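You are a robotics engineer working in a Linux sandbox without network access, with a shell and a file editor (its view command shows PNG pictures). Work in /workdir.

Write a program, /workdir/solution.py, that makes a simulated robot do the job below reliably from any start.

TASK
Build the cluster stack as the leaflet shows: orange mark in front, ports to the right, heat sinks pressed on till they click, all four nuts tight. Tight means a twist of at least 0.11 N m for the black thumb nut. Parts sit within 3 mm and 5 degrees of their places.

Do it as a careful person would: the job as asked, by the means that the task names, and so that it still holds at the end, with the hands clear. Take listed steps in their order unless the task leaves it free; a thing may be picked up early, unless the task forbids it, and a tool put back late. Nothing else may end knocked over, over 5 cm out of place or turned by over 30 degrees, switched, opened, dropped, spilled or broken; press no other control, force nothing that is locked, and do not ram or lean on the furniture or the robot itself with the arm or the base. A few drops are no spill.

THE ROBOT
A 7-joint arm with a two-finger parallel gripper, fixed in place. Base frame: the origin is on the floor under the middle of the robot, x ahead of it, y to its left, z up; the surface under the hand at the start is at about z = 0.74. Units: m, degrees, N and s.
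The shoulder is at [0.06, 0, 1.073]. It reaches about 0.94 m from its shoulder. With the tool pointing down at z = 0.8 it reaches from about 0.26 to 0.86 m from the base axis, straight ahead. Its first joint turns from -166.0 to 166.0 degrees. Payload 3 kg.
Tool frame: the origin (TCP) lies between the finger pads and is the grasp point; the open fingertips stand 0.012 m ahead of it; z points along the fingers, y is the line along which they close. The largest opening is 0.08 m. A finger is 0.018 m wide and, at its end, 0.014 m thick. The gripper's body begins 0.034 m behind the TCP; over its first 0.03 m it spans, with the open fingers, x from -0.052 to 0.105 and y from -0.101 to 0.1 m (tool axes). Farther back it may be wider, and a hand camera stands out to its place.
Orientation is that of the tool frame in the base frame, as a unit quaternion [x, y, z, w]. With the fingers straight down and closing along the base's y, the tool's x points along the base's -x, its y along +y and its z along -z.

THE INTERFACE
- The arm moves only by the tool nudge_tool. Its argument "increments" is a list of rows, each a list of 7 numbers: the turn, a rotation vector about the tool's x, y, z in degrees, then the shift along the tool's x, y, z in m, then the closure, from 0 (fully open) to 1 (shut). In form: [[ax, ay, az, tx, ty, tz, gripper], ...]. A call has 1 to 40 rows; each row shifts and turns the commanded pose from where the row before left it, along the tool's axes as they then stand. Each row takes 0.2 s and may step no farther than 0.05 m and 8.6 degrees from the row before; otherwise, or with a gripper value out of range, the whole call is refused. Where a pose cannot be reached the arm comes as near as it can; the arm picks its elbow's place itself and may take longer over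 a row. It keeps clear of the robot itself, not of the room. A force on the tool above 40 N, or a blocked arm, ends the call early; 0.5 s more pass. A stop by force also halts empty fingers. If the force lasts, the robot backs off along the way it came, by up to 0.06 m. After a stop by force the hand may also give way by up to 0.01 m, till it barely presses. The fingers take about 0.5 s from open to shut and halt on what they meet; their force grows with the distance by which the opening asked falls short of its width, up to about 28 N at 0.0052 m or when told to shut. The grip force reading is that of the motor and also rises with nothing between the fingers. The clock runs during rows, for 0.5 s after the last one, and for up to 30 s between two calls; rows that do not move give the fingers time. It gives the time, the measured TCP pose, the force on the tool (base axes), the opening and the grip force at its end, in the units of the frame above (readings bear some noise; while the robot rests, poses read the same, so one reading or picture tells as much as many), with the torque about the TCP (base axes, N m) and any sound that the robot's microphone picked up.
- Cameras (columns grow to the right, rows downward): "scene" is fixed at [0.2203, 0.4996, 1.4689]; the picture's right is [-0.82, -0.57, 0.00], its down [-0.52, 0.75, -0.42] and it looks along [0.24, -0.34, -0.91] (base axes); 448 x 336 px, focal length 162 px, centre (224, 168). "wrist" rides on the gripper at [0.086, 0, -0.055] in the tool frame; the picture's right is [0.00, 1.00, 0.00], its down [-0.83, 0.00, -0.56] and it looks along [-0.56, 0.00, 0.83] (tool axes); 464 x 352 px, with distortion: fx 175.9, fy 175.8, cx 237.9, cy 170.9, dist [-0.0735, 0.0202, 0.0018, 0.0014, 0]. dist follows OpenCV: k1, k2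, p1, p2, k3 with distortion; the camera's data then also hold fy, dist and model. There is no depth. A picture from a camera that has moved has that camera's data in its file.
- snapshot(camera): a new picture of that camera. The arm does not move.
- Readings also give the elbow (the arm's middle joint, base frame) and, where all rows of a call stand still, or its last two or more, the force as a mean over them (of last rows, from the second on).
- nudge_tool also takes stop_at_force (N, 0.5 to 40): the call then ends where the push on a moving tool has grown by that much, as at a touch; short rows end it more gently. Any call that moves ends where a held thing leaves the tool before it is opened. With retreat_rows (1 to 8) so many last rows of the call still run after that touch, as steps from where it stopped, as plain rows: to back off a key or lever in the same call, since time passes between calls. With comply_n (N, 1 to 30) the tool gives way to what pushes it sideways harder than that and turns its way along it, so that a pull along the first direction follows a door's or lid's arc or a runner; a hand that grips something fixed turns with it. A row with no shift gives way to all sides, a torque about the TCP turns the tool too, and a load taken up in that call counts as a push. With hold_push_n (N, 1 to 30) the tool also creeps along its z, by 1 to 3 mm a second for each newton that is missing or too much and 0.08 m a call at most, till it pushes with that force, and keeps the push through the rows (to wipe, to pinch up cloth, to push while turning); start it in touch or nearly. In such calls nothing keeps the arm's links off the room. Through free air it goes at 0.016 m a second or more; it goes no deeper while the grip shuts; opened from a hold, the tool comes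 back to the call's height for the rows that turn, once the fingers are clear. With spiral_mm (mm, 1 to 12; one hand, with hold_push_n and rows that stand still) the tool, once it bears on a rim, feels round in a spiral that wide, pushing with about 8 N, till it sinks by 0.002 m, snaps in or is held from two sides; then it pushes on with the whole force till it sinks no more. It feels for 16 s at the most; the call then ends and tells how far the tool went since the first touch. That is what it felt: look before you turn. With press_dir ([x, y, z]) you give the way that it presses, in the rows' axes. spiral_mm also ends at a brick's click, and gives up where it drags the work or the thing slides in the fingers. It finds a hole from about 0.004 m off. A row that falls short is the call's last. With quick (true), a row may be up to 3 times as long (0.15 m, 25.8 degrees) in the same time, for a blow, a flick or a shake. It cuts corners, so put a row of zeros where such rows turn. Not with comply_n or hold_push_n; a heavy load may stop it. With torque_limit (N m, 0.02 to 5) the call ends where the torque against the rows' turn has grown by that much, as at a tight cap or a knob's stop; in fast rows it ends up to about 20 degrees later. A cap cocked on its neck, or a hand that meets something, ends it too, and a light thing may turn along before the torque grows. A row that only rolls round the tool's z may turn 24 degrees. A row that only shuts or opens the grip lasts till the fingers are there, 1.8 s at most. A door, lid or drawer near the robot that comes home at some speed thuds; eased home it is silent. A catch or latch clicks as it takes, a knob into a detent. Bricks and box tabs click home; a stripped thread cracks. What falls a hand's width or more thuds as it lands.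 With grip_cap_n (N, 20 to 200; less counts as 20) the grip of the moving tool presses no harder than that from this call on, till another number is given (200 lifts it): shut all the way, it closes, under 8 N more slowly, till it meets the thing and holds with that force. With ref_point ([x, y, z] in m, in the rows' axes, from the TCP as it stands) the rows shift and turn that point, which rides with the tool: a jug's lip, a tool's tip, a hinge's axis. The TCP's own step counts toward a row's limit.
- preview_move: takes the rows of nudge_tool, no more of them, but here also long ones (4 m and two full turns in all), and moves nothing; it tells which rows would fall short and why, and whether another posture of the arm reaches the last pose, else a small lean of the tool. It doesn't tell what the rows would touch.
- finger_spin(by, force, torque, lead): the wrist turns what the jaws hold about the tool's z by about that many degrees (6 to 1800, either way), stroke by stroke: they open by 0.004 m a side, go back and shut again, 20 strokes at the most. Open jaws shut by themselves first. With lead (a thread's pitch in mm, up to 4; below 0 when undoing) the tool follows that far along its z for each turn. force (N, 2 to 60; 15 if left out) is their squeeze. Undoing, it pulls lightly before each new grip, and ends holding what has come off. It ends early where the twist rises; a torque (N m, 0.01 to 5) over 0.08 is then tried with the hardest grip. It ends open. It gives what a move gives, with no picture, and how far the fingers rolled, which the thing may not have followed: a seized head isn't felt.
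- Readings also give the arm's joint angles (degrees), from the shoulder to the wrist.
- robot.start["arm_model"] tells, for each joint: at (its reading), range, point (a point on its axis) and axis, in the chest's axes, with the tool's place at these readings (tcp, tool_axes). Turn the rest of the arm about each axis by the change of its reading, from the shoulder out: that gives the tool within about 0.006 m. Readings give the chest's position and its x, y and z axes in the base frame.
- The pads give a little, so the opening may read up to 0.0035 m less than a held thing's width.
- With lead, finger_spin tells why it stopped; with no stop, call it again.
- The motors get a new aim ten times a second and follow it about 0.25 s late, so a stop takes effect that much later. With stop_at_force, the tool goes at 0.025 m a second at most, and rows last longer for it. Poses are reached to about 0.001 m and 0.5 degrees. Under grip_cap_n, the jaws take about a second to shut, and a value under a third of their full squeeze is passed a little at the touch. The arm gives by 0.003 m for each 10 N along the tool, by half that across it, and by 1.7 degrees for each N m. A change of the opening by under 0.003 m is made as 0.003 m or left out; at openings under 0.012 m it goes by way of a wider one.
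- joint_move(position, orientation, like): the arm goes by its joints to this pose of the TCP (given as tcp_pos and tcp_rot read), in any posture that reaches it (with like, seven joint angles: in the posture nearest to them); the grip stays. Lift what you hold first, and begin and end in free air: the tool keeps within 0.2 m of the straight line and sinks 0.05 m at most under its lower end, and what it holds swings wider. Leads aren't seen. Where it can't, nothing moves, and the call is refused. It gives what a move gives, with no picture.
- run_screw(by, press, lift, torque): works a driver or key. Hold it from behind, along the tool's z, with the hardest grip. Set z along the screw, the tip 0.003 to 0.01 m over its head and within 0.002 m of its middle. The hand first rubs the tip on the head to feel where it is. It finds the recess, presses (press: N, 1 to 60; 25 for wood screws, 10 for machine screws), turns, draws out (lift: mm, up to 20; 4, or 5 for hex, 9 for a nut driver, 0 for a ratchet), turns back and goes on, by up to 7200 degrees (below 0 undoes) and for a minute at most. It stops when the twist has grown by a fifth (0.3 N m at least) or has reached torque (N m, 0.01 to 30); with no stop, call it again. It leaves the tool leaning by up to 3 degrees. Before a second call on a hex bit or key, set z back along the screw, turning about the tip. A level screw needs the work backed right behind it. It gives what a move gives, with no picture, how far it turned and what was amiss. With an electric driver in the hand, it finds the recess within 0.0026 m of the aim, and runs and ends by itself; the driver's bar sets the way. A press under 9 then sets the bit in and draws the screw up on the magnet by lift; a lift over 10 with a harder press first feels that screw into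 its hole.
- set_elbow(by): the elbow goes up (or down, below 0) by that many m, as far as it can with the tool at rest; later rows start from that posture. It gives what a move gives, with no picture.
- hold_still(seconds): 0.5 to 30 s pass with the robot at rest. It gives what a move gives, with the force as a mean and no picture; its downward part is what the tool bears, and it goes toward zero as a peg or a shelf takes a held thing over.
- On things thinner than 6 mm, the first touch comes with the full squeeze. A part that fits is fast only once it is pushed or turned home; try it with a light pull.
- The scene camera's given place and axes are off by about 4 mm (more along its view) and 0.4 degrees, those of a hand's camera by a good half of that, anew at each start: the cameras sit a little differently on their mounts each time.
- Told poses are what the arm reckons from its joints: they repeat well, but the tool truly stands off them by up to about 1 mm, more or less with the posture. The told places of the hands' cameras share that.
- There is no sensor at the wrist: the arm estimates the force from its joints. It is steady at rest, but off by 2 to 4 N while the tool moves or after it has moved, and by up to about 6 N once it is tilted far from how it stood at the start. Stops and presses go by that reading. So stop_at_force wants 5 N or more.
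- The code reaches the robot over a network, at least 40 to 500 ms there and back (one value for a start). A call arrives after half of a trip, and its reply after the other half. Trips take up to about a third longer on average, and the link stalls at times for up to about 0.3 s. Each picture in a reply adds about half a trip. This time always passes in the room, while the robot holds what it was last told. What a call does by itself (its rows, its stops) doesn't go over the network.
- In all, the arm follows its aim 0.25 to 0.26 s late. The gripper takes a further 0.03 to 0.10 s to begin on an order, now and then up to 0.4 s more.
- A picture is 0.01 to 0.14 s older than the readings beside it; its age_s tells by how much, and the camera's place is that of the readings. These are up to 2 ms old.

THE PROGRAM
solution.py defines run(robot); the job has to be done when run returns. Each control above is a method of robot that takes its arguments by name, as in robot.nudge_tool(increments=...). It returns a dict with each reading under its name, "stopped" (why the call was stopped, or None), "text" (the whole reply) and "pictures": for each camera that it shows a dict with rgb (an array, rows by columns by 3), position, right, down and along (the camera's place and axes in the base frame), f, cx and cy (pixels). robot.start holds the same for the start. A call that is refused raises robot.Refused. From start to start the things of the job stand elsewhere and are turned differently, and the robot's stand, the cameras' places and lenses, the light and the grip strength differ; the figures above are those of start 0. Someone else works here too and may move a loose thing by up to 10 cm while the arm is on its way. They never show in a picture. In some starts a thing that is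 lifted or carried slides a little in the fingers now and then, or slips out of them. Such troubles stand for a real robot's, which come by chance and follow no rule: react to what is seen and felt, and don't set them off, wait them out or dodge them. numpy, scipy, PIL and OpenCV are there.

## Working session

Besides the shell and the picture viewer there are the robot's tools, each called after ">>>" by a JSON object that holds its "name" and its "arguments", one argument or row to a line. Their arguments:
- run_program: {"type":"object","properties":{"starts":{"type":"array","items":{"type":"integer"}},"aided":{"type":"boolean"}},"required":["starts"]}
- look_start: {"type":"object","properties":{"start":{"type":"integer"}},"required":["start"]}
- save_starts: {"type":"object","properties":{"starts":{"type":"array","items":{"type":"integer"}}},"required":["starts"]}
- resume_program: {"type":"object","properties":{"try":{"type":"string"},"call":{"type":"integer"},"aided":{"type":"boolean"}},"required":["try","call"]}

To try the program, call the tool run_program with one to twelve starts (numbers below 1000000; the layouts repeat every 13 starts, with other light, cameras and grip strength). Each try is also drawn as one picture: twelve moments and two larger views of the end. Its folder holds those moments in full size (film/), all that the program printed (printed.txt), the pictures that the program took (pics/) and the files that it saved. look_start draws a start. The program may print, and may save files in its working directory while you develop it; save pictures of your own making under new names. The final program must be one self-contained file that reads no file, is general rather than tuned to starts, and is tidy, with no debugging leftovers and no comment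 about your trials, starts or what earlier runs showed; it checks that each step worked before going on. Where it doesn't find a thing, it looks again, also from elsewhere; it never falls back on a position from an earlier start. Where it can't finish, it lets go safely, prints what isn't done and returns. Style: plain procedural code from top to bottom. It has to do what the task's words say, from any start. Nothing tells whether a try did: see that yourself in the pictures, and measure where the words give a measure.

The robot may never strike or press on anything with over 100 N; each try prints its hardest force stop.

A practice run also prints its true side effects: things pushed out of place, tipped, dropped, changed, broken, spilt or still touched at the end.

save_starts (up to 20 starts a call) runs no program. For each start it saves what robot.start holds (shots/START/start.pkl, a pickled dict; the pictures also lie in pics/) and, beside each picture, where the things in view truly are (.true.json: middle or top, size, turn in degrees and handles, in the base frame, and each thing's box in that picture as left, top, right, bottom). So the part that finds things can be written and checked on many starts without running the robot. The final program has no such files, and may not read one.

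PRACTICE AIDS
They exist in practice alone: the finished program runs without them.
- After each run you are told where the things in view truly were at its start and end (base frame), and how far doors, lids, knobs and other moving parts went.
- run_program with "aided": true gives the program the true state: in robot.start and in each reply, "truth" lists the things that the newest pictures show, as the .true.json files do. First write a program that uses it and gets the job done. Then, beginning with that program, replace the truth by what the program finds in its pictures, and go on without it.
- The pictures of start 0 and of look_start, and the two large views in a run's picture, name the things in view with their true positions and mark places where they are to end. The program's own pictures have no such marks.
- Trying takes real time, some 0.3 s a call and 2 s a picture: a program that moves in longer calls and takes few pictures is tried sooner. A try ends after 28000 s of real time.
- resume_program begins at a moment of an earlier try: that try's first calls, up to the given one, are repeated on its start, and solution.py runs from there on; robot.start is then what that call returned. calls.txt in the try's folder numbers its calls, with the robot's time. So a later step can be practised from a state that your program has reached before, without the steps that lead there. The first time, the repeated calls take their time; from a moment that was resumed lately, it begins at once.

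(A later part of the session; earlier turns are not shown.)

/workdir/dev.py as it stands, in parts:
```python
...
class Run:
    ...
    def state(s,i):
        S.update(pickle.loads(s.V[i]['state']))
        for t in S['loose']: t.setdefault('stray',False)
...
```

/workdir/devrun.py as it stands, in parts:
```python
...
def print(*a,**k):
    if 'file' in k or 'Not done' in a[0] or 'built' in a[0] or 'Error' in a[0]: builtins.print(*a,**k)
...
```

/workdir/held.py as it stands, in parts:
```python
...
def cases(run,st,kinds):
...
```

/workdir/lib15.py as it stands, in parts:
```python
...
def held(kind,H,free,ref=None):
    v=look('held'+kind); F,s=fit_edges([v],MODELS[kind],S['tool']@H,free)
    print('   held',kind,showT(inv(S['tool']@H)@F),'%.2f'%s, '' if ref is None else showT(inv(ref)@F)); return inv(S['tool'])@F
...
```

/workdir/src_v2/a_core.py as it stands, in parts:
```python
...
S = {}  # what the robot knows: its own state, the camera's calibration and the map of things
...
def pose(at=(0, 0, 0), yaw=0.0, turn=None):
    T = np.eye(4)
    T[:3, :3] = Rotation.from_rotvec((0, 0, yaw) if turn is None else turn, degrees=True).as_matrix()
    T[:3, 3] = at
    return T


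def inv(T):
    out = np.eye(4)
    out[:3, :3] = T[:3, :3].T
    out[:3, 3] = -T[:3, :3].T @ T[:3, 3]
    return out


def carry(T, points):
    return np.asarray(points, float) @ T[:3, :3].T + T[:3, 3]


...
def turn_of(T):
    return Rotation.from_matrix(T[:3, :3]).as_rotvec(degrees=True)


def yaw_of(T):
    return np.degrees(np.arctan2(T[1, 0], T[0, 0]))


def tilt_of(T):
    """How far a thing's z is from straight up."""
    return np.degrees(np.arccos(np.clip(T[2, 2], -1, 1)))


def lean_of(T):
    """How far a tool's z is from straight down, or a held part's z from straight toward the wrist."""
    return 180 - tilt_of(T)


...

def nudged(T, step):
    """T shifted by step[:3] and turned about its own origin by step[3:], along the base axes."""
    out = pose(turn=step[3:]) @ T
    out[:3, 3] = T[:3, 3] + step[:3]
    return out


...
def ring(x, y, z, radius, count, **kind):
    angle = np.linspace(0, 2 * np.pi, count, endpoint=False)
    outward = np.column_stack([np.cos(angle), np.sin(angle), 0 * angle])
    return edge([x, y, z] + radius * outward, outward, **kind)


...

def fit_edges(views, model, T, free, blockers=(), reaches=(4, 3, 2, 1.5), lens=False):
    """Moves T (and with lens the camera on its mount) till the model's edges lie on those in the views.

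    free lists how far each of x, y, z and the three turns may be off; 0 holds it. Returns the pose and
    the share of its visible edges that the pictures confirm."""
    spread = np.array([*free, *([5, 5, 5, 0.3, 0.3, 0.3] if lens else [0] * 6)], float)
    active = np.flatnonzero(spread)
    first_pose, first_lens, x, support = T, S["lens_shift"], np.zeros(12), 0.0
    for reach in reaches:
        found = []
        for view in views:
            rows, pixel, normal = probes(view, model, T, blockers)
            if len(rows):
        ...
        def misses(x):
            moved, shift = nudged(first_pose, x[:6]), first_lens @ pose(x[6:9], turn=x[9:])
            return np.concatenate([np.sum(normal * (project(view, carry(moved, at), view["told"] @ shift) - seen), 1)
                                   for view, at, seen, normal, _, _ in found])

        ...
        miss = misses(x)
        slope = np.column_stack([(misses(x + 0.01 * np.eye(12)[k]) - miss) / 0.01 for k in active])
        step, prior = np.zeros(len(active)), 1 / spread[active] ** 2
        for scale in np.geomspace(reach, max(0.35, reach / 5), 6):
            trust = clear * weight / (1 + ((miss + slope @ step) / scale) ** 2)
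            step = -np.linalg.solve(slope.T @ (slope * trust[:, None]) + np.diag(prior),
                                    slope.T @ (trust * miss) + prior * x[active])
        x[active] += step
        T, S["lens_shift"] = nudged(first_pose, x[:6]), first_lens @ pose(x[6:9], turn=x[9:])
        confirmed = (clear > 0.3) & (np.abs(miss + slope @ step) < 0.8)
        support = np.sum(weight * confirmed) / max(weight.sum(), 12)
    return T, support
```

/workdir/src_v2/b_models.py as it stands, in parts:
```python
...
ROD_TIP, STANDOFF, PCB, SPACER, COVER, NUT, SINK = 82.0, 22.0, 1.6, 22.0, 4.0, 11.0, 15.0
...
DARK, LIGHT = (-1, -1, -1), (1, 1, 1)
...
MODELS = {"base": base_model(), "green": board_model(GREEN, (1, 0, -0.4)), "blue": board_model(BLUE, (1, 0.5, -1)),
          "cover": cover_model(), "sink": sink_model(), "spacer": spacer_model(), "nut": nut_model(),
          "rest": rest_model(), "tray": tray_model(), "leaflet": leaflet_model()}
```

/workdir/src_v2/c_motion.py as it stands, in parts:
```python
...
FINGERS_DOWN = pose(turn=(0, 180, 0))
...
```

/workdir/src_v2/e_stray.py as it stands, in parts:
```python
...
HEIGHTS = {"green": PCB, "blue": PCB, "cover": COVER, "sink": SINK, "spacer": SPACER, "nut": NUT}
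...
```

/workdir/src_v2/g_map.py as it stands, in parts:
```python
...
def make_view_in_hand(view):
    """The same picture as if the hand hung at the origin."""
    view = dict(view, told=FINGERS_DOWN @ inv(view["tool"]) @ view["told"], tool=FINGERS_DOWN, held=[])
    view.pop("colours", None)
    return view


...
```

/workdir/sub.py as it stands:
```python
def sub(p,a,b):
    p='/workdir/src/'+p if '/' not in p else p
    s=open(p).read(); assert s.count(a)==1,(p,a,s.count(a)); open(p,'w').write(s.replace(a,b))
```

```bash
cd /workdir; python3 held.py spacer 57 64 62 61 2>&1 | cut -c1-170; python3 held.py nut 57 64 62 61 54 58 2>&1 | cut -c1-170
```

```text
57 v73-99 true [-0.3  0.2 14.3] -> [-0.1  0.7 13.4] tilt 2 | est [ 0.5  0.  13.8] -> [-0.1  0.1 14.2] maxerr [4.4 1.7 3. ]
57 v110-114 true [-1.   1.2 13.9] -> [-1.3  0.4 13.2] tilt 0 | est [ 0.1  0.  13.6] -> [ 0.1  0.1 13.9] maxerr [1.4 0.6 0.7]
57 v126-128 true [-1.5  0.5 13.9] -> [-0.9  0.4 13.8] tilt 2 | est [ 0.1  0.  13.8] -> [-0.7 -0.  14.4] maxerr [1.3 1.  0.6]
57 v138-140 true [-1.8  0.2 14.9] -> [-1.4  0.2 14.9] tilt 5 | est [-0.3  0.  14.5] -> [-2.1  0.2 16.5] maxerr [0.7 0.3 2. ]
57 v183-205 true [-0.7  0.7 14.6] -> [ 1.2  1.4 14.3] tilt 4 | est [ 0.4 -0.  13.8] -> [-1.8  0.4 16.4] maxerr [4.6 1.1 4.1]
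57 v216-219 true [-0.7  0.5 15.1] -> [-1.4 -0.1 14.8] tilt 3 | est [-0.2 -0.  15.3] -> [-2.9  0.2 17.1] maxerr [1.7 0.6 2.3]
57 v229-252 true [ 0.   0.7 13.6] -> [-0.2  0.9 13.1] tilt 5 | est [ 0.8  0.  12.9] -> [-2.3  0.2 15.8] maxerr [3.8 1.5 3.6]
57 v262-284 true [-1.2  0.5 14.5] -> [-2.2  1.  14. ] tilt 2 | est [-0.6 -0.  13.5] -> [-13.2   0.4  21.7] maxerr [11.2  1.   8.2]
57 v297-298 true [ 2.1 -0.3 13.8] -> [ 2.7  1.  14. ] tilt 7 | est [ 2.7  0.  13.3] -> [ 1.6  0.1 14.6] maxerr [1.1 0.9 0.6]
57 v305-344 true [-0.4  1.  14.2] -> [-0.9  0.3 14.4] tilt 6 | est [-0.  -0.  14.2] -> [-5.7  0.3 18.7] maxerr [7.1 1.4 5.3]
57 v357-360 true [ 3.1 -0.8 15. ] -> [ 3.1  0.8 15. ] tilt 2 | est [ 0.3  0.  14. ] -> [ 0.2  0.1 17.2] maxerr [2.8 1.1 2.9]
64 v74-77 true [ 0.3  0.  14.1] -> [-0.1 -0.1 14.4] tilt 1 | est [-0.2 -0.  14.3] -> [-0.2  0.  14.3] maxerr [0.6 0.2 0.3]
64 v87-95 true [ 1.   0.6 14.2] -> [ 0.8 -0.2 13.6] tilt 0 | est [ 0.3 -0.  13.7] -> [ 0.3  0.  14. ] maxerr [0.7 0.4 0.4]
64 v105-111 true [-0.1  0.6 14.7] -> [-0.1  0.1 14.7] tilt 0 | est [ 0.   0.  14.2] -> [-0.   0.1 14.4] maxerr [0.4 0.2 0.5]
64 v121-151 true [ 0.5  0.3 14.8] -> [ 0.6 -0.7 14.3] tilt 4 | est [ 0.  0. 14.] -> [-2.3  0.1 16.1] maxerr [5.2 0.8 3.5]
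64 v211-237 true [ 0.1  0.4 13.4] -> [-0.   0.1 13.1] tilt 5 | est [-0.5 -0.  13.4] -> [-0.1  0.1 13.8] maxerr [4.6 0.7 3.2]
64 v246-277 true [ 0.  -0.2 14. ] -> [-0.4 -0.2 14.3] tilt 6 | est [-0.3  0.  13.8] -> [-6.1  0.1 18.5] maxerr [6.7 0.7 4.9]
64 v296-305 true [ 0.3 -0.2 13.7] -> [ 1.7 -0.3 13.5] tilt 3 | est [ 0.3  0.  13.5] -> [ 0.3  0.  13.6] maxerr [1.3 0.7 0.8]
64 v314-316 true [ 0.5 -0.2 14.3] -> [ 0.7  0.1 14. ] tilt 1 | est [ 0.2  0.  14. ] -> [ 0.1 -0.  14.2] maxerr [0.6 0.6 0.4]
64 v326-328 true [-0.6  0.4 14.6] -> [-0.1 -0.4 13.9] tilt 3 | est [ 0.6  0.  13.5] -> [-2.1 -0.  15.5] maxerr [2.  0.4 1.7]
62 v76-83 true [ 0.3 -0.2 14.6] -> [ 1.   0.1 14.3] tilt 0 | est [ 0.6  0.  14.1] -> [ 0.6 -0.1 14.5] maxerr [0.6 0.8 0.6]
62 v93-95 true [ 0.2  0.3 12.7] -> [ 0.1 -0.  12.6] tilt 0 | est [ 0.3  0.  12.7] -> [ 0.3 -0.  13. ] maxerr [0.5 0.3 0.4]
62 v105-107 true [ 0.3  0.1 13.6] -> [ 0.   0.6 14. ] tilt 1 | est [-0.1 -0.  14. ] -> [-0.1 -0.1 14.2] maxerr [0.2 1.  0.3]
62 v117-119 true [-0.9  0.8 13.7] -> [-0.3  0.3 14.6] tilt 0 | est [-0.6  0.  14. ] -> [-0.6 -0.  14.2] maxerr [0.3 0.3 0.3]
62 v172-174 true [-0.2  0.2 13.4] -> [-0.6  0.1 13.1] tilt 0 | est [-0.5  0.  13.7] -> [-0.5 -0.2 13.2] maxerr [0.3 0.4 0.3]
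62 v185-202 true [ 0.7  0.3 14.8] -> [ 0.7  0.5 16.8] tilt 4 | est [ 0.6  0.  15.3] -> [ 0.1 -0.2 17.2] maxerr [3.6 1.2 3. ]
62 v212-224 true [-0.3 -0.1 14.5] -> [-0.   0.6 14.7] tilt 5 | est [-0.1  0.  14.4] -> [-3.  -0.2 16.9] maxerr [4.2 1.1 3.5]
62 v235-238 true [-0.4  0.1 14.3] -> [ 0.3 -0.3 13.8] tilt 1 | est [ 0.2  0.  13.9] -> [ 0.1 -0.  13.7] maxerr [0.2 0.2 0.2]
61 v73-76 true [-0.4  0.1 14.8] -> [ 0.   0.3 15.7] tilt 1 | est [-0.  0. 15.] -> [-0.1 -0.1 15. ] maxerr [0.4 0.4 0.7]
61 v85-87 true [-0.8  0.6 13.1] -> [ 0.5  0.6 13.1] tilt 0 | est [ 0.1  0.  13.4] -> [ 0.1 -0.  13.3] maxerr [0.5 0.6 0.2]
61 v97-102 true [ 0.2 -0.4 13.8] -> [ 0.2 -0.1 14.4] tilt 0 | est [ 0.2  0.  14.3] -> [ 0.1 -0.2 13.9] maxerr [0.7 0.9 0.6]
61 v113-115 true [ 0.7  0.2 14.1] -> [ 0.9  0.6 14.8] tilt 0 | est [ 0.4  0.  14.4] -> [ 0.4 -0.1 14.3] maxerr [0.5 0.7 0.6]
61 v166-174 true [-0.8  1.  13.6] -> [-0.   0.3 13.9] tilt 0 | est [-0.3  0.  14. ] -> [-0.3 -0.1 13.7] maxerr [0.7 1.  0.5]
61 v185-190 true [-0.2  0.1 13.8] -> [ 0.3 -0.1 14. ] tilt 0 | est [-0.1 -0.  14.1] -> [-0.1 -0.2 13.9] maxerr [0.5 0.9 0.4]
61 v202-208 true [ 1.8  0.1 12.9] -> [ 2.   0.1 13.8] tilt 0 | est [ 1.6 -0.  13.5] -> [ 1.6 -0.  13.3] maxerr [0.4 0.5 0.6]
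61 v218-219 true [-3.6 -0.2 13. ] -> [-3.7 -0.2 13.2] tilt 0 | est [-3.6 -0.  13.6] -> [-3.6 -0.3 13.4] maxerr [0.1 0.1 0.2]
61 v226-229 true [ 0.8  0.9 14.4] -> [ 0.3  0.5 14. ] tilt 0 | est [ 0.2  0.  14.4] -> [ 0.2 -0.1 14.3] maxerr [0.5 0.6 0.4]
57 v418-420 true [-1.6  0.5  9.4] -> [-1.   0.6  9.5] tilt 0 | est [-0.1  0.   9.8] -> [-0.2  0.1  9.5] maxerr [1.6 0.7 0.2]
57 v438-440 true [-0.8 -0.   9.7] -> [-1.7  0.5  8.8] tilt 1 | est [-0.1  0.   9.5] -> [-0.2  0.1  9.3] maxerr [1.4 0.8 0.5]
57 v451-462 true [-2.2  0.6  9.1] -> [-1.7  0.   8.6] tilt 1 | est [-0.7 -0.   9.2] -> [-0.8  0.2  8.8] maxerr [1.7 0.7 0.4]
57 v471-474 true [-2.   1.1  9.8] -> [-1.5  0.2  9.7] tilt 1 | est [-0.1 -0.   9.7] -> [-0.2  0.1  9.6] maxerr [1.3 1.2 0.6]
64 v358-365 true [-0.1 -0.7 10.7] -> [-0.2 -0.3 10.2] tilt 1 | est [-0.4  0.  10.1] -> [-0.5 -0.1  9.7] maxerr [0.3 0.8 0.7]
64 v377-379 true [-0.3 -0.2  9.3] -> [-0.4 -0.1  9.1] tilt 1 | est [-0.1  0.   9.5] -> [-0.2  0.1  8.6] maxerr [0.4 0.2 0.5]
64 v390-393 true [0.4 0.1 9.3] -> [ 1.  -0.2  9.6] tilt 1 | est [0.3 0.  9.4] -> [0.2 0.1 9.4] maxerr [0.8 0.3 0.4]
64 v402-404 true [ 0.6 -0.1 10.6] -> [ 0.9  0.1 10.2] tilt 4 | est [ 0.6  0.  10.5] -> [ 0.2  0.1 10.8] maxerr [0.7 0.5 0.7]
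64 v411-413 true [0.3 0.1 9.1] -> [-0.  -0.3  9.4] tilt 0 | est [-0.  -0.   9.4] -> [-0.1  0.1  8.9] maxerr [0.1 0.3 0.5]
62 v261-264 true [-0.5  0.2  9.8] -> [-0.2  0.4 10.1] tilt 1 | est [-0.3  0.  10.2] -> [-0.4 -0.1 10.1] maxerr [0.3 0.6 0.7]
62 v274-275 true [ 1.9 -0.2 10.1] -> [ 2.9 -0.4 10.4] tilt 75 | est [0.2 0.  9. ] -> [0.2 0.  9. ] maxerr [2.7 0.4 1.3]
62 v281-282 true [-2.8  0.2  7.7] -> [-0.4 -0.   8. ] tilt 15 | est [-1.8  0.   8.4] -> [-1.8  0.   8.4] maxerr [1.4 0.  0.4]
62 v289-291 true [-0.9 -0.5  7.8] -> [-0.7 -0.3 10.7] tilt 3 | est [0.2 0.  8.8] -> [-0.3 -0.1 11.5] maxerr [0.5 0.3 1.4]
62 v300-301 true [ 0.3 -0.2 11. ] -> [ 1.2 -0.5 10.4] tilt 76 | est [-1.3  0.   8.4] -> [-1.3  0.   8.4] maxerr [2.5 0.5 2. ]
62 v309-310 true [-0.3 -1.2  7.8] -> [-0.1  0.1  6.6] tilt 165 | est [-1.9  0.   9.6] -> [-1.9  0.   9.6] maxerr [1.8 0.1 3. ]
62 v319-320 true [ 0.3  0.7 10.3] -> [ 1.8 -0.2 10.3] tilt 110 | est [0.6 0.  9.5] -> [0.6 0.  9.5] maxerr [1.2 0.2 0.8]
62 v327-328 true [-1.7 -0.9  7.4] -> [-2.6 -0.   7.2] tilt 15 | est [-1.3  0.   9.7] -> [-1.3  0.   9.7] maxerr [1.3 0.  2.5]
62 v335-337 true [0.7 0.6 9.4] -> [0.3 0.7 8.9] tilt 4 | est [-0.   0.   9.2] -> [-0.1 -0.2  9.2] maxerr [0.3 1.  0.3]
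62 v343-346 true [0.1 0.7 8.7] -> [-0.2  0.3  8.7] tilt 1 | est [0.  0.  9.3] -> [-0.1 -0.1  9. ] maxerr [0.7 0.7 0.3]
62 v356-358 true [1.2 0.4 8.2] -> [0.5 0.6 8.2] tilt 0 | est [0.3 0.  8.6] -> [ 0.2 -0.   8.7] maxerr [0.5 0.6 0.6]
61 v253-266 true [ 0.5 -0.1  8.8] -> [ 0.8 -0.6  9.3] tilt 0 | est [0.1 0.  9.5] -> [ 0.1 -0.1  9.3] maxerr [1.  1.  0.5]
61 v276-282 true [ 0.5 -0.   9.7] -> [0.4 0.6 9. ] tilt 0 | est [0.  0.  9.6] -> [-0.1 -0.1  9.2] maxerr [0.5 0.9 0.4]
61 v293-297 true [1.3 0.2 9.3] -> [1.  0.3 8.8] tilt 1 | est [-0.   0.   9.6] -> [-0.1 -0.1  9.9] maxerr [1.6 0.5 1.1]
61 v306-308 true [ 0.7 -0.   8.4] -> [1.2 0.4 7.9] tilt 1 | est [0.2 0.  8.3] -> [ 0.1 -0.   8.3] maxerr [1.2 0.7 0.4]
54 v248-250 true [-0.4 -0.4  9.8] -> [-0.5  0.2  9.2] tilt 1 | est [ 0.4 -0.   9.9] -> [0.2 0.2 9.8] maxerr [1.3 0.1 0.8]
54 v259-260 true [-0.7 -1.  13.2] -> [ 0.   0.5 14.1] tilt 6 | est [ 0.5 -0.  14.4] -> [ 0.5  0.2 13.7] maxerr [0.5 0.3 0.4]
54 v267-270 true [-1.2  0.1  9.2] -> [-0.7  0.   8.8] tilt 0 | est [ 0.1 -0.   9.1] -> [0.  0.1 9.2] maxerr [1.4 0.5 0.5]
54 v281-282 true [1.8 0.5 9. ] -> [0.3 0.6 9.5] tilt 0 | est [0.5 0.  9.3] -> [0.5 0.1 9.8] maxerr [0.2 0.5 0.4]
54 v289-291 true [-1.3  0.2  7.4] -> [-0.8 -0.2  7.6] tilt 1 | est [0.  0.  8.4] -> [-0.1  0.2  8.6] maxerr [0.8 0.6 0.9]
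54 v300-303 true [-1.4 -0.5  9. ] -> [-2.  -0.1  8.6] tilt 1 | est [-0.5  0.   9.4] -> [-0.6  0.1  9.5] maxerr [1.6 0.3 1.1]
58 v303-307 true [-0.2 -0.4  8.7] -> [-0.1  0.1  8.4] tilt 0 | est [-0.1  0.   9.1] -> [-0.2  0.1  8.9] maxerr [0.5 0.5 0.7]
58 v316-318 true [-1.   0.3  9.6] -> [-0.8 -0.5 12.4] tilt 1 | est [-0.9  0.  10.1] -> [-1.   0.1 12.5] maxerr [0.5 0.6 2.2]
58 v327-332 true [-1.   0.3  8.9] -> [-0.4 -0.2  9.1] tilt 1 | est [-0.4  0.   9.3] -> [-0.5  0.1  8.9] maxerr [0.8 0.7 0.6]
58 v341-342 true [ 0.3 -0.8 10.1] -> [ 0.2  0.4 10.4] tilt 0 | est [0.5 0.  9.4] -> [0.5 0.1 9.6] maxerr [0.3 0.3 0.7]
58 v349-351 true [-0.9 -0.1  9.6] -> [-0.7 -0.4  9.5] tilt 1 | est [-0.9  0.   9.3] -> [-1.   0.1  9.6] maxerr [0.3 0.4 0.1]
```

```bash
cd /workdir; cat > ed1.py <<'E'
from sub import sub
sub('a_core.py','''def fit_edges(views, model, T, free, blockers=(), reaches=(4, 3, 2, 1.5), lens=False):
    """Moves T (and with lens the camera on its mount) till the model's edges lie on those in the views.

    free lists how far each of x, y, z and the three turns may be off; 0 holds it. Returns the pose and
    the share of its visible edges that the pictures confirm."""''','''def fit_edges(views, model, T, free, blockers=(), reaches=(4, 3, 2, 1.5), lens=False, pivot=(0, 0, 0)):
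    """Moves T (and with lens the camera on its mount) till the model's edges lie on those in the views.

    free lists how far each of x, y, z and the three turns about the pivot may be off; 0 holds it. Returns the
    pose and the share of its visible edges that the pictures confirm."""''')
sub('a_core.py','''moved, shift = nudged(first_pose, x[:6]), first_lens @ pose(x[6:9], turn=x[9:])''','''moved, shift = nudged(first_pose, x[:6], pivot), first_lens @ pose(x[6:9], turn=x[9:])''')
sub('a_core.py','''T, S["lens_shift"] = nudged(first_pose, x[:6]), first_lens''','''T, S["lens_shift"] = nudged(first_pose, x[:6], pivot), first_lens''')
sub('a_core.py','''def nudged(T, step):
    """T shifted by step[:3] and turned about its own origin by step[3:], along the base axes."""
    out = pose(turn=step[3:]) @ T
    out[:3, 3] = T[:3, 3] + step[:3]
    return out''','''def nudged(T, step, pivot=(0, 0, 0)):
    """T shifted by step[:3] and turned by step[3:] about a point of its own, along the base axes."""
    out = pose(turn=step[3:]) @ T
    out[:3, 3] += carry(T, pivot) - carry(out, pivot) + step[:3]
    return out''')
E
python3 ed1.py
cat > heldt.py <<'E'
from dev import *
import sys,held
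np.set_printoptions(precision=1)
kind=sys.argv[1]
def mk(r_hole):
    m=dict(MODELS[kind])
    if kind=='spacer': m['edges']=np.vstack([ring(0,0,SPACER,6,24),ring(0,0,SPACER,r_hole,12,colour=DARK),ring(0,0,0,6,16,weight=.4)])
    return m
for st in map(int,sys.argv[2:]):
    r,C=held.cases(30,st,[kind])
    for c in C:
        s=pickle.loads(r.V[c[0][0]]['state']); r.state(c[0][0]); g0=FINGERS_DOWN@s['held']['grip']
        if tilt_of(g0)>30: continue
        print(st,'v%d-%d'%(c[0][0],c[-1][0]),'g0 mid',carry(s['held']['grip'],(0,0,HEIGHTS[kind]/2)),'pitch %.1f'%turn_of(g0@pose(yaw=-yaw_of(g0)))[1] if 0 else '', 'tilt %.1f'%tilt_of(g0))
        idx=[x for x in c if x[2] is not None]
        for i,e,t,tl,tag in (idx[:2]+idx[-1:] if len(idx)>2 else idx):
            v=make_view_in_hand(r[i]); out=''
            piv=carry(inv(g0),[0,0,-7.5])*(0,0,1)
            for rh in (2.5,2.1):
                T,sup=fit_edges([v],mk(rh),g0,[.3,.5,2,0,4,0],pivot=piv)
                G=inv(FINGERS_DOWN)@T; W=r.V[i]['tool']@G
                out+=' | %s tl %4.1f px %5.1f s%.2f'%(carry(G,(0,0,HEIGHTS[kind]/2)),tilt_of(W),np.degrees(np.arcsin(T[0,2])),sup)
            print('   v%d true %s tl %s'%(i,t,tl),out,tag.split('/')[-1])
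E
python3 heldt.py spacer 57 64 62 | cut -c1-190
```

```text
57 v73-99 g0 mid [ 0.5  0.  13.8]  tilt 0.0
   v73 true [-0.3  0.2 14.3] tl 0  | [ 0.5  0.1 14. ] tl  0.6 px   0.6 s0.84 | [ 0.3  0.1 14.1] tl  1.5 px  -1.4 s0.88 take
   v74 true [-0.7  0.7 14.6] tl 1  | [ 0.4 -0.1 13.8] tl  1.1 px  -0.8 s0.63 | [ 0.4  0.2 13.9] tl  1.6 px  -1.3 s0.75 line_up
   v99 true [-0.1  0.7 13.4] tl 2  | [ 0.9  0.1 13.9] tl  0.8 px   3.5 s0.74 | [ 0.8  0.  14. ] tl  0.1 px   2.8 s0.66 line_up
57 v110-114 g0 mid [ 0.1  0.  13.6]  tilt 0.0
   v110 true [-1.   1.2 13.9] tl 0  | [ 0.3  0.1 13.7] tl  2.2 px   2.1 s0.79 | [ 0.3 -0.  13.6] tl  2.6 px   2.5 s0.62 take
   v111 true [-1.2 -0.3 14. ] tl 0  | [ 0.2 -0.  13.8] tl  1.2 px   0.9 s0.79 | [-0.1  0.  13.8] tl  1.4 px  -1.6 s0.87 line_up
   v114 true [-1.3  0.4 13.2] tl 0  | [-0.1  0.2 13.9] tl  2.1 px  -1.8 s0.77 | [-0.1  0.  13.8] tl  2.3 px  -2.1 s0.85 line_up
57 v126-128 g0 mid [ 0.1  0.  13.8]  tilt 0.0
   v126 true [-1.5  0.5 13.9] tl 0  | [ 0.2  0.1 13.9] tl  1.0 px   0.9 s0.95 | [ 0.1  0.1 13.8] tl  0.5 px  -0.0 s0.82 take
   v127 true [-1.3  1.  13.3] tl 1  | [ 0.1 -0.  13.7] tl  0.4 px   0.3 s0.53 | [ 0.   0.2 13.5] tl  0.3 px  -0.3 s0.67 line_up
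   v128 true [-0.9  0.4 13.8] tl 2  | [ 0.3  0.  13.8] tl  0.3 px   1.9 s0.81 | [ 0.2  0.  13.8] tl  0.8 px   1.5 s0.81 line_up
57 v138-140 g0 mid [-0.3  0.  14.5]  tilt 0.0
   v138 true [-1.8  0.2 14.9] tl 0  | [ 0.2  0.1 14.8] tl  3.8 px   4.1 s0.90 | [-0.1  0.2 14.8] tl  1.6 px   1.9 s0.87 take
   v139 true [-2.   0.4 14.5] tl 5  | [ 0.2  0.1 14.8] tl  1.1 px   4.4 s0.76 | [ 0.1  0.  15. ] tl  2.4 px   3.0 s0.73 line_up
   v140 true [-1.4  0.2 14.9] tl 5  | [ 0.   0.1 14.6] tl  2.8 px   2.7 s0.68 | [-0.   0.1 14.7] tl  3.3 px   2.2 s0.68 line_up
57 v183-205 g0 mid [ 0.4  0.  13.8]  tilt 0.0
   v183 true [-0.7  0.7 14.6] tl 0  | [ 0.8  0.1 14.7] tl  4.1 px   3.8 s0.90 | [ 0.7  0.1 14.7] tl  3.3 px   3.0 s0.88 take
   v184 true [ 0.2  0.7 14.3] tl 5  | [ 0.7 -0.1 15. ] tl  1.3 px   3.4 s0.80 | [ 0.7 -0.1 15.1] tl  1.9 px   2.8 s0.72 line_up
   v205 true [ 1.2  1.4 14.3] tl 4  | [ 0.7  0.1 14.7] tl  0.8 px   3.1 s0.86 | [ 0.6  0.2 14.7] tl  1.8 px   2.0 s0.88 line_up
57 v216-219 g0 mid [-0.2  0.  15.3]  tilt 0.0
   v216 true [-0.7  0.5 15.1] tl 0  | [-0.1  0.1 15.1] tl  1.4 px   1.3 s0.83 | [-0.2  0.1 15. ] tl  0.4 px   0.3 s0.81 take
   v217 true [-1.9  0.7 15.2] tl 0  | [-0.2  0.1 15.4] tl  0.3 px   0.2 s0.65 | [-0.3  0.1 15.1] tl  0.6 px  -0.4 s0.79 line_up
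   v219 true [-1.4 -0.1 14.8] tl 3  | [ 0.1  0.2 15.2] tl  0.7 px   2.4 s0.64 | [-0.   0.3 15.2] tl  1.7 px   1.4 s0.73 line_up
57 v229-252 g0 mid [ 0.8  0.  12.9]  tilt 0.0
   v229 true [ 0.   0.7 13.6] tl 0  | [ 1.   0.1 13.4] tl  2.8 px   2.6 s0.80 | [ 0.9  0.1 13.4] tl  1.5 px   1.3 s0.86 take
   v230 true [-0.4 -0.2 13.2] tl 0  | [ 0.8 -0.  13.3] tl  0.4 px   0.1 s0.53 | [ 0.6  0.2 13.2] tl  1.6 px  -1.9 s0.66 line_up
   v252 true [-0.2  0.9 13.1] tl 5  | [ 1.2  0.1 13.5] tl  0.4 px   4.2 s0.78 | [ 1.1  0.1 13.6] tl  1.2 px   3.4 s0.66 line_up
57 v262-284 g0 mid [-0.6  0.  13.5]  tilt 0.0
   v262 true [-1.2  0.5 14.5] tl 0  | [-0.5 -0.1 13.8] tl  0.5 px   0.5 s0.86 | [-0.6  0.1 13.7] tl  0.2 px  -0.1 s0.98 take
   v263 true [-2.  -0.6 14.1] tl 0  | [-0.4  0.1 13.8] tl  2.3 px   2.2 s0.70 | [-0.3  0.2 13.9] tl  2.5 px   2.5 s0.86 line_up
   v284 true [-2.2  1.  14. ] tl 2  | [-0.5  0.1 13.7] tl  0.0 px   1.4 s0.60 | [-0.5  0.2 13.7] tl  0.3 px   1.1 s0.73 line_up
57 v297-298 g0 mid [ 2.7 -0.  13.3]  tilt 25.0
   v297 true [ 2.1 -0.3 13.8] tl 0  | [ 3.2  0.1 13.6] tl  4.9 px  30.1 s0.69 | [ 3.2  0.1 13.6] tl  4.9 px  30.1 s0.73 take
   v298 true [ 2.7  1.  14. ] tl 7  | [ 3.3  0.1 13.8] tl  0.9 px  30.8 s0.73 | [ 3.2  0.1 13.7] tl  0.9 px  30.7 s0.73 put_aside
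57 v305-344 g0 mid [-0.   0.  14.2]  tilt 0.0
   v305 true [-0.4  1.  14.2] tl 0  | [ 0.3  0.2 14.6] tl  2.3 px   2.4 s0.87 | [ 0.1  0.2 14.5] tl  1.3 px   1.4 s0.89 take
   v306 true [-0.5  0.1 14.6] tl 1  | [-0.   0.1 14.6] tl  0.2 px  -0.2 s0.68 | [-0.2  0.2 14.4] tl  1.3 px  -1.6 s0.75 line_up
   v344 true [-0.9  0.3 14.4] tl 6  | [ 0.4  0.1 14.4] tl  2.9 px   3.3 s0.73 | [ 0.2  0.1 14.5] tl  4.0 px   2.3 s0.67 line_up
57 v357-360 g0 mid [ 0.3  0.  14. ]  tilt 0.0
   v357 true [ 3.1 -0.8 15. ] tl 0  | [ 0.2 -0.  13.9] tl  0.7 px  -0.5 s0.41 | [ 0.3  0.1 13.8] tl  0.7 px  -0.4 s0.36 take
   v358 true [ 2.3  0.3 14.3] tl 3  | [ 0.6  0.1 14.5] tl  0.8 px   2.3 s0.37 | [ 0.6  0.1 14.5] tl  1.0 px   2.2 s0.50 line_up
   v360 true [ 3.1  0.8 15. ] tl 2  | [ 0.4  0.2 14. ] tl  2.1 px   0.6 s0.55 | [ 0.4  0.1 14. ] tl  2.2 px   0.5 s0.57 line_up
64 v74-77 g0 mid [-0.2  0.  14.3]  tilt 0.0
   v74 true [ 0.3  0.  14.1] tl 0  | [-0.1  0.  14.2] tl  0.6 px   0.4 s0.90 | [-0.2 -0.  14.3] tl  0.2 px  -0.0 s0.84 take
   v75 true [ 0.4 -0.1 14.1] tl 0  | [-0.1  0.  14.4] tl  0.7 px   0.6 s0.82 | [-0.2  0.  14.3] tl  0.3 px   0.0 s0.84 line_up
   v77 true [-0.1 -0.1 14.4] tl 1  | [-0.1  0.  14.4] tl  0.7 px   0.9 s0.93 | [-0.1  0.  14.3] tl  0.1 px   0.3 s0.89 line_up
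64 v87-95 g0 mid [ 0.3  0.  13.7]  tilt 0.0
   v87 true [ 1.   0.6 14.2] tl 0  | [ 0.5  0.  14. ] tl  1.8 px   1.7 s0.89 | [ 0.4  0.  14. ] tl  0.3 px   0.3 s0.89 take
   v88 true [ 0.7  0.3 14. ] tl 0  | [ 0.4 -0.  14. ] tl  1.3 px   1.1 s0.93 | [ 0.3  0.  13.9] tl  0.3 px   0.0 s0.87 line_up
   v95 true [ 0.8 -0.2 13.6] tl 0  | [ 0.6  0.  14. ] tl  2.6 px   2.4 s0.90 | [ 0.4  0.1 13.9] tl  1.4 px   1.2 s0.94 line_up
64 v105-111 g0 mid [ 0.   0.  14.2]  tilt 0.0
   v105 true [-0.1  0.6 14.7] tl 0  | [ 0.2  0.1 14.4] tl  2.4 px   2.1 s0.86 | [-0.   0.1 14.3] tl  0.2 px  -0.4 s0.79 take
   v106 true [-0.1 -0.  14.2] tl 0  | [ 0.1  0.1 14.3] tl  1.1 px   1.2 s0.87 | [ 0.1  0.1 14.2] tl  0.5 px   0.5 s0.91 line_up
   v111 true [-0.1  0.1 14.7] tl 0  | [ 0.2  0.  14.3] tl  1.9 px   1.7 s0.86 | [ 0.1  0.2 14.3] tl  1.1 px   0.9 s0.90 line_up
64 v121-151 g0 mid [ 0.  0. 14.]  tilt 0.0
   v121 true [ 0.5  0.3 14.8] tl 1  | [ 0.2  0.  14.2] tl  2.1 px   1.9 s0.75 | [ 0.1 -0.1 14.1] tl  0.8 px   0.6 s0.80 take
   v122 true [ 0.7  0.1 14.3] tl 1  | [ 0.2 -0.1 14.3] tl  2.0 px   1.8 s0.71 | [ 0.  -0.1 14.2] tl  0.4 px   0.3 s0.74 line_up
   v151 true [ 0.6 -0.7 14.3] tl 4  | [ 0.3  0.1 14.1] tl  0.8 px   3.0 s0.87 | [ 0.3 -0.  14.2] tl  1.8 px   2.1 s0.83 line_up
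64 v211-237 g0 mid [-0.5  0.  13.4]  tilt 0.0
   v211 true [ 0.1  0.4 13.4] tl 1  | [-0.5  0.  13.6] tl  0.4 px  -0.3 s0.78 | [-0.6  0.  13.5] tl  1.2 px  -1.1 s0.84 take
   v212 true [-0.6  0.1 13.7] tl 0  | [-0.2  0.  13.8] tl  3.1 px   3.0 s0.78 | [-0.2 -0.1 13.7] tl  2.6 px   2.5 s0.85 line_up
   v237 true [-0.   0.1 13.1] tl 5  | [-0.4  0.  13.4] tl  2.7 px   1.3 s0.87 | [-0.5  0.  13.3] tl  3.4 px   0.5 s0.83 line_up
64 v246-277 g0 mid [-0.3  0.  13.8]  tilt 0.0
   v246 true [ 0.  -0.2 14. ] tl 0  | [-0.2 -0.  14. ] tl  1.1 px   0.8 s0.85 | [-0.3 -0.1 14. ] tl  0.1 px  -0.3 s0.86 take
   v247 true [-0.1  0.2 13.8] tl 0  | [-0.1 -0.  14. ] tl  1.5 px   1.5 s0.75 | [-0.3  0.  14. ] tl  0.1 px  -0.1 s0.79 line_up
   v277 true [-0.4 -0.2 14.3] tl 6  | [-0.2 -0.1 14.1] tl  5.4 px   0.6 s0.72 | [-0.2  0.  14. ] tl  5.9 px   0.1 s0.90 line_up
64 v296-305 g0 mid [ 0.3  0.  13.5]  tilt 0.0
   v296 true [ 0.3 -0.2 13.7] tl 0  | [ 0.2 -0.  13.6] tl  0.8 px  -0.7 s0.79 | [ 0.2 -0.  13.5] tl  1.1 px  -1.0 s0.97 take
   v297 true [ 1.   0.1 13.3] tl 0  | [ 0.3  0.1 13.5] tl  0.1 px   0.1 s0.82 | [ 0.3  0.  13.5] tl  0.3 px  -0.4 s0.85 line_up
   v305 true [ 1.7 -0.3 13.5] tl 3  | [ 0.4 -0.  13.6] tl  1.1 px   0.9 s0.68 | [ 0.4 -0.1 13.6] tl  1.1 px   0.9 s0.80 put_aside
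64 v314-316 g0 mid [ 0.2  0.  14. ]  tilt 0.0
   v314 true [ 0.5 -0.2 14.3] tl 0  | [ 0.3 -0.  14.2] tl  1.1 px   1.0 s0.84 | [ 0.2  0.  14. ] tl  0.1 px  -0.1 s0.81 take
   v315 true [ 0.5  0.6 13.8] tl 0  | [ 0.4 -0.  14. ] tl  2.0 px   1.8 s0.81 | [ 0.3  0.1 14. ] tl  1.1 px   0.9 s0.88 line_up
   v316 true [ 0.7  0.1 14. ] tl 1  | [ 0.4 -0.  14. ] tl  1.9 px   2.3 s0.91 | [ 0.3  0.1 14. ] tl  1.1 px   1.5 s0.93 line_up
64 v326-328 g0 mid [ 0.6  0.  13.5]  tilt 0.0
   v326 true [-0.6  0.4 14.6] tl 0  | [ 0.9 -0.1 13.5] tl  3.3 px   3.4 s0.85 | [ 0.8 -0.1 13.4] tl  1.9 px   2.1 s0.88 take
   v327 true [-0.6  0.1 13.8] tl 2  | [ 0.7 -0.  13.5] tl  0.7 px   1.8 s0.75 | [ 0.7 -0.  13.6] tl  1.4 px   1.1 s0.75 line_up
   v328 true [-0.1 -0.4 13.9] tl 3  | [ 0.7 -0.1 13.7] tl  1.2 px   1.7 s0.78 | [ 0.7 -0.  13.7] tl  1.4 px   1.5 s0.75 line_up
62 v76-83 g0 mid [ 0.6  0.  14.1]  tilt 0.0
   v76 true [ 0.3 -0.2 14.6] tl 0  | [ 0.9 -0.1 14.5] tl  2.2 px   2.1 s0.90 | [ 0.7 -0.  14.4] tl  1.0 px   0.9 s0.92 take
   v77 true [ 1.1  0.4 14.6] tl 0  | [ 0.6 -0.1 14.7] tl  1.0 px  -0.7 s0.80 | [ 0.5 -0.  14.8] tl  1.4 px  -1.1 s0.57 line_up
   v83 true [ 1.   0.1 14.3] tl 0  | [ 0.6 -0.1 14.5] tl  1.2 px  -0.8 s0.75 | [ 0.5 -0.1 14.6] tl  1.7 px  -1.3 s0.71 line_up
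62 v93-95 g0 mid [ 0.3  0.  12.7]  tilt 0.0
   v93 true [ 0.2  0.3 12.7] tl 0  | [ 0.1 -0.1 13. ] tl  1.4 px  -1.6 s0.67 | [ 0.1 -0.1 12.9] tl  1.2 px  -1.4 s0.92 take
   v94 true [-0.2  0.3 12.5] tl 0  | [ 0.5 -0.2 12.9] tl  2.7 px   2.4 s0.83 | [ 0.4 -0.1 12.9] tl  1.6 px   1.2 s0.75 line_up
   v95 true [ 0.1 -0.  12.6] tl 0  | [ 0.4 -0.1 12.9] tl  2.0 px   1.9 s0.81 | [ 0.4 -0.2 12.8] tl  1.5 px   1.4 s0.91 line_up
62 v105-107 g0 mid [-0.1  0.  14. ]  tilt 0.0
   v105 true [ 0.3  0.1 13.6] tl 0  | [ 0.  -0.1 14.2] tl  1.2 px   1.0 s0.83 | [-0.  -0.1 14.1] tl  0.7 px   0.6 s0.84 take
   v106 true [ 0.1  0.9 14.1] tl 0  | [ 0.3 -0.2 14.2] tl  2.8 px   3.0 s0.95 | [ 0.1 -0.1 14.1] tl  1.7 px   1.9 s0.92 line_up
   v107 true [ 0.   0.6 14. ] tl 1  | [ 0.  -0.1 14. ] tl  1.1 px   1.0 s0.83 | [-0.  -0.1 13.9] tl  0.6 px   0.5 s0.89 line_up
62 v117-119 g0 mid [-0.6  0.  14. ]  tilt 0.0
   v117 true [-0.9  0.8 13.7] tl 0  | [-0.4 -0.1 14.3] tl  1.6 px   1.5 s0.79 | [-0.6 -0.1 14.1] tl  0.4 px   0.3 s0.80 take
   v118 true [-0.3  0.1 13.9] tl 0  | [-0.6 -0.  14.3] tl  0.1 px   0.1 s0.72 | [-0.6 -0.2 14.2] tl  0.4 px  -0.3 s0.79 line_up
   v119 true [-0.3  0.3 14.6] tl 0  | [-0.7  0.  14.1] tl  1.1 px  -1.1 s0.80 | [-0.7 -0.1 14.1] tl  1.4 px  -1.3 s0.80 line_up
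62 v172-174 g0 mid [-0.5  0.  13.7]  tilt 0.0
   v172 true [-0.2  0.2 13.4] tl 0  | [-0.5 -0.2 13.3] tl  0.5 px   0.3 s0.84 | [-0.6 -0.1 13.2] tl  0.6 px  -0.7 s0.71 take
   v173 true [-0.8  0.1 13.5] tl 0  | [-0.3 -0.2 13.5] tl  2.0 px   2.0 s0.89 | [-0.4 -0.2 13.6] tl  1.2 px   1.2 s0.73 line_up
   v174 true [-0.6  0.1 13.1] tl 0  | [-0.3 -0.2 13.5] tl  1.7 px   1.6 s0.75 | [-0.4 -0.1 13.5] tl  0.9 px   0.8 s0.71 line_up
62 v185-202 g0 mid [ 0.6  0.  15.3]  tilt 0.0
   v185 true [ 0.7  0.3 14.8] tl 1  | [ 0.9 -0.2 15.2] tl  1.7 px   1.9 s0.84 | [ 0.6 -0.  15.2] tl  0.2 px   0.3 s0.83 take
   v186 true [ 0.5 -0.1 15. ] tl 1  | [ 0.6 -0.3 15.2] tl  0.3 px   0.2 s0.70 | [ 0.6 -0.2 15.3] tl  0.6 px  -0.5 s0.54 line_up
   v202 true [ 0.7  0.5 16.8] tl 4  | [ 0.9 -0.1 16.6] tl  2.3 px   2.1 s0.63 | [ 0.9 -0.1 16.6] tl  2.8 px   1.7 s0.83 line_up
62 v212-224 g0 mid [-0.1  0.  14.4]  tilt 0.0
   v212 true [-0.3 -0.1 14.5] tl 0  | [-0.1 -0.1 14.6] tl  0.6 px   0.4 s0.79 | [-0.2  0.1 14.6] tl  0.2 px  -0.3 s0.76 take
   v213 true [ 0.1 -0.1 14.2] tl 0  | [ 0.2 -0.2 14.7] tl  3.1 px   3.0 s0.82 | [ 0.1 -0.3 14.6] tl  2.1 px   1.9 s0.82 line_up
   v224 true [-0.   0.6 14.7] tl 5  | [-0.  -0.2 14.6] tl  3.7 px   0.9 s0.84 | [-0.2 -0.  14.5] tl  5.2 px  -0.7 s0.71 line_up
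62 v235-238 g0 mid [ 0.2  0.  13.9]  tilt 0.0
   v235 true [-0.4  0.1 14.3] tl 1  | [ 0.2 -0.  13.6] tl  0.5 px   0.5 s0.88 | [ 0.2 -0.  13.6] tl  0.1 px  -0.0 s0.88 take
   v236 true [-0.1  0.1 13.5] tl 0  | [ 0.2 -0.1 13.9] tl  0.2 px   0.0 s0.88 | [ 0.1  0.1 13.9] tl  0.5 px  -0.6 s0.92 line_up
   v238 true [ 0.3 -0.3 13.8] tl 1  | [ 0.2 -0.2 13.9] tl  0.2 px   0.3 s0.80 | [ 0.1 -0.1 13.9] tl  0.8 px  -0.4 s0.80 line_up
```

```bash
cd /workdir; cat > heldp.py <<'E'
from dev import *
import sys,held
np.set_printoptions(precision=1)
for st in (53,54,68,56,57,58,59,61,62,63,64,65):
  for kind in ('spacer','nut'):
    r,C=held.cases(30,st,[kind])
    for c in C:
        s=pickle.loads(r.V[c[0][0]]['state']); g0=s['held']['grip']
        if lean_of(g0)>30: continue
        m0=carry(g0,(0,0,HEIGHTS[kind]/2))
        d=[(i,tl-tilt_of(r.V[i]['tool']@g0),t-m0) for i,e,t,tl,tag in c if t is not None]
        if not d: continue
        dt=np.array([x[1] for x in d]); dd=np.array([x[2] for x in d])
        if np.abs(dt).max()>2 or np.abs(dd[:,0]).max()>2 or np.abs(dd[:,2]).max()>1.8: print(st,kind,'v%d-%d'%(c[0][0],c[-1][0]),'dtilt',dt[:12],'dx',dd[:12,0],'dz',dd[:12,2])
E
python3 heldp.py; grep -n "v35[0-9]\|v36[0-9]" runs/030_start57/log.txt | head -30 | cut -c1-200
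```

```text
54 nut v259-260 dtilt [-6.1  5.7] dx [-1.2 -0.5] dz [-1.2 -0.3]
68 spacer v199-202 dtilt [-0.2 -0.1 -0.1 -0.1] dx [-2.3 -0.6 -0.1 -0.1] dz [-0.1 -0.2  0.1 -0.1]
57 spacer v357-360 dtilt [-0.3 -0.1 -0.8 -0.6] dx [2.8 2.  2.2 2.8] dz [1.  0.3 0.7 0.9]
58 spacer v260-266 dtilt [179.5 179.6 178.6 163.2 176.  176.2 176.1] dx [-0.1 -0.9 -0.7  0.2 -0.7 -0.8 -0.8] dz [ 0.1 -0.1  0.7 -0.  -0.3 -0.2 -0.1]
58 nut v316-318 dtilt [-0.1  0.3 -0.1] dx [-0.2  0.4  0.1] dz [-0.5  2.4  2.3]
62 nut v289-291 dtilt [-0.2 -0.3 -0.3] dx [-1.  -1.  -0.9] dz [-1.   1.6  1.9]
64 spacer v296-305 dtilt [-0.1 -0.  -0.  -0.  -0.  -0.1 -0.  -0.  -0.   2.8] dx [-0.1  0.6 -0.3  0.4 -0.3  0.5  0.5 -0.1  0.2  1.3] dz [ 0.2 -0.2  0.   0.4 -0.5  0.4  0.1 -0.7  0.3 -0. ]
272: 838 1262      fit_stack -> v350 n3 [-0.   0.1  0. ] y-0.3 t0.0 0.75
275: 838 1262    MISHAP it is not on its seat v351
276: 838 1262  recover v351 
277: 839 1269  install v351 spacer [ 39.  -22.   47.2] real 1573
278: 845 1280      fit_stack -> v353 n3 [ 0.7 -0.1 -0.2] y-0.1 t0.0 0.80
279: 845 1280      detect_strays -> v351-353 STRAY spacer [702.3 279.9 787.1] y103.6 t0.0 s1.55 |true d[ 0.7  1.1 -0.1] t0 y-141.0
282: 855 1299      grip v357 moved 3.57 sup 0.89 [ 0.8  0.1 28.2] lean 2.7
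283: 857 1302        fit_stack -> v358 n1 [-1.6  0.5 -0. ] y-0.7 t0.0 0.80
284: 861 1305      line_up -> v361
285: 870 1324    fit_stack -> v363 n3 [-1.7  0.9 -0. ] y-0.7 t0.0 0.76
286: 870 1324    fit_seated -> v363 spacer [-0.3 -0.3 -0.9] y0.0 t0.0 0.75
287: 870 1324  install v364 cover [ 0.   0.  69.2] real 1662
288: 876 1334      fit_stack -> v366 n3 [ 0.3 -0.9  0.1] y-0.2 t0.0 0.91
```

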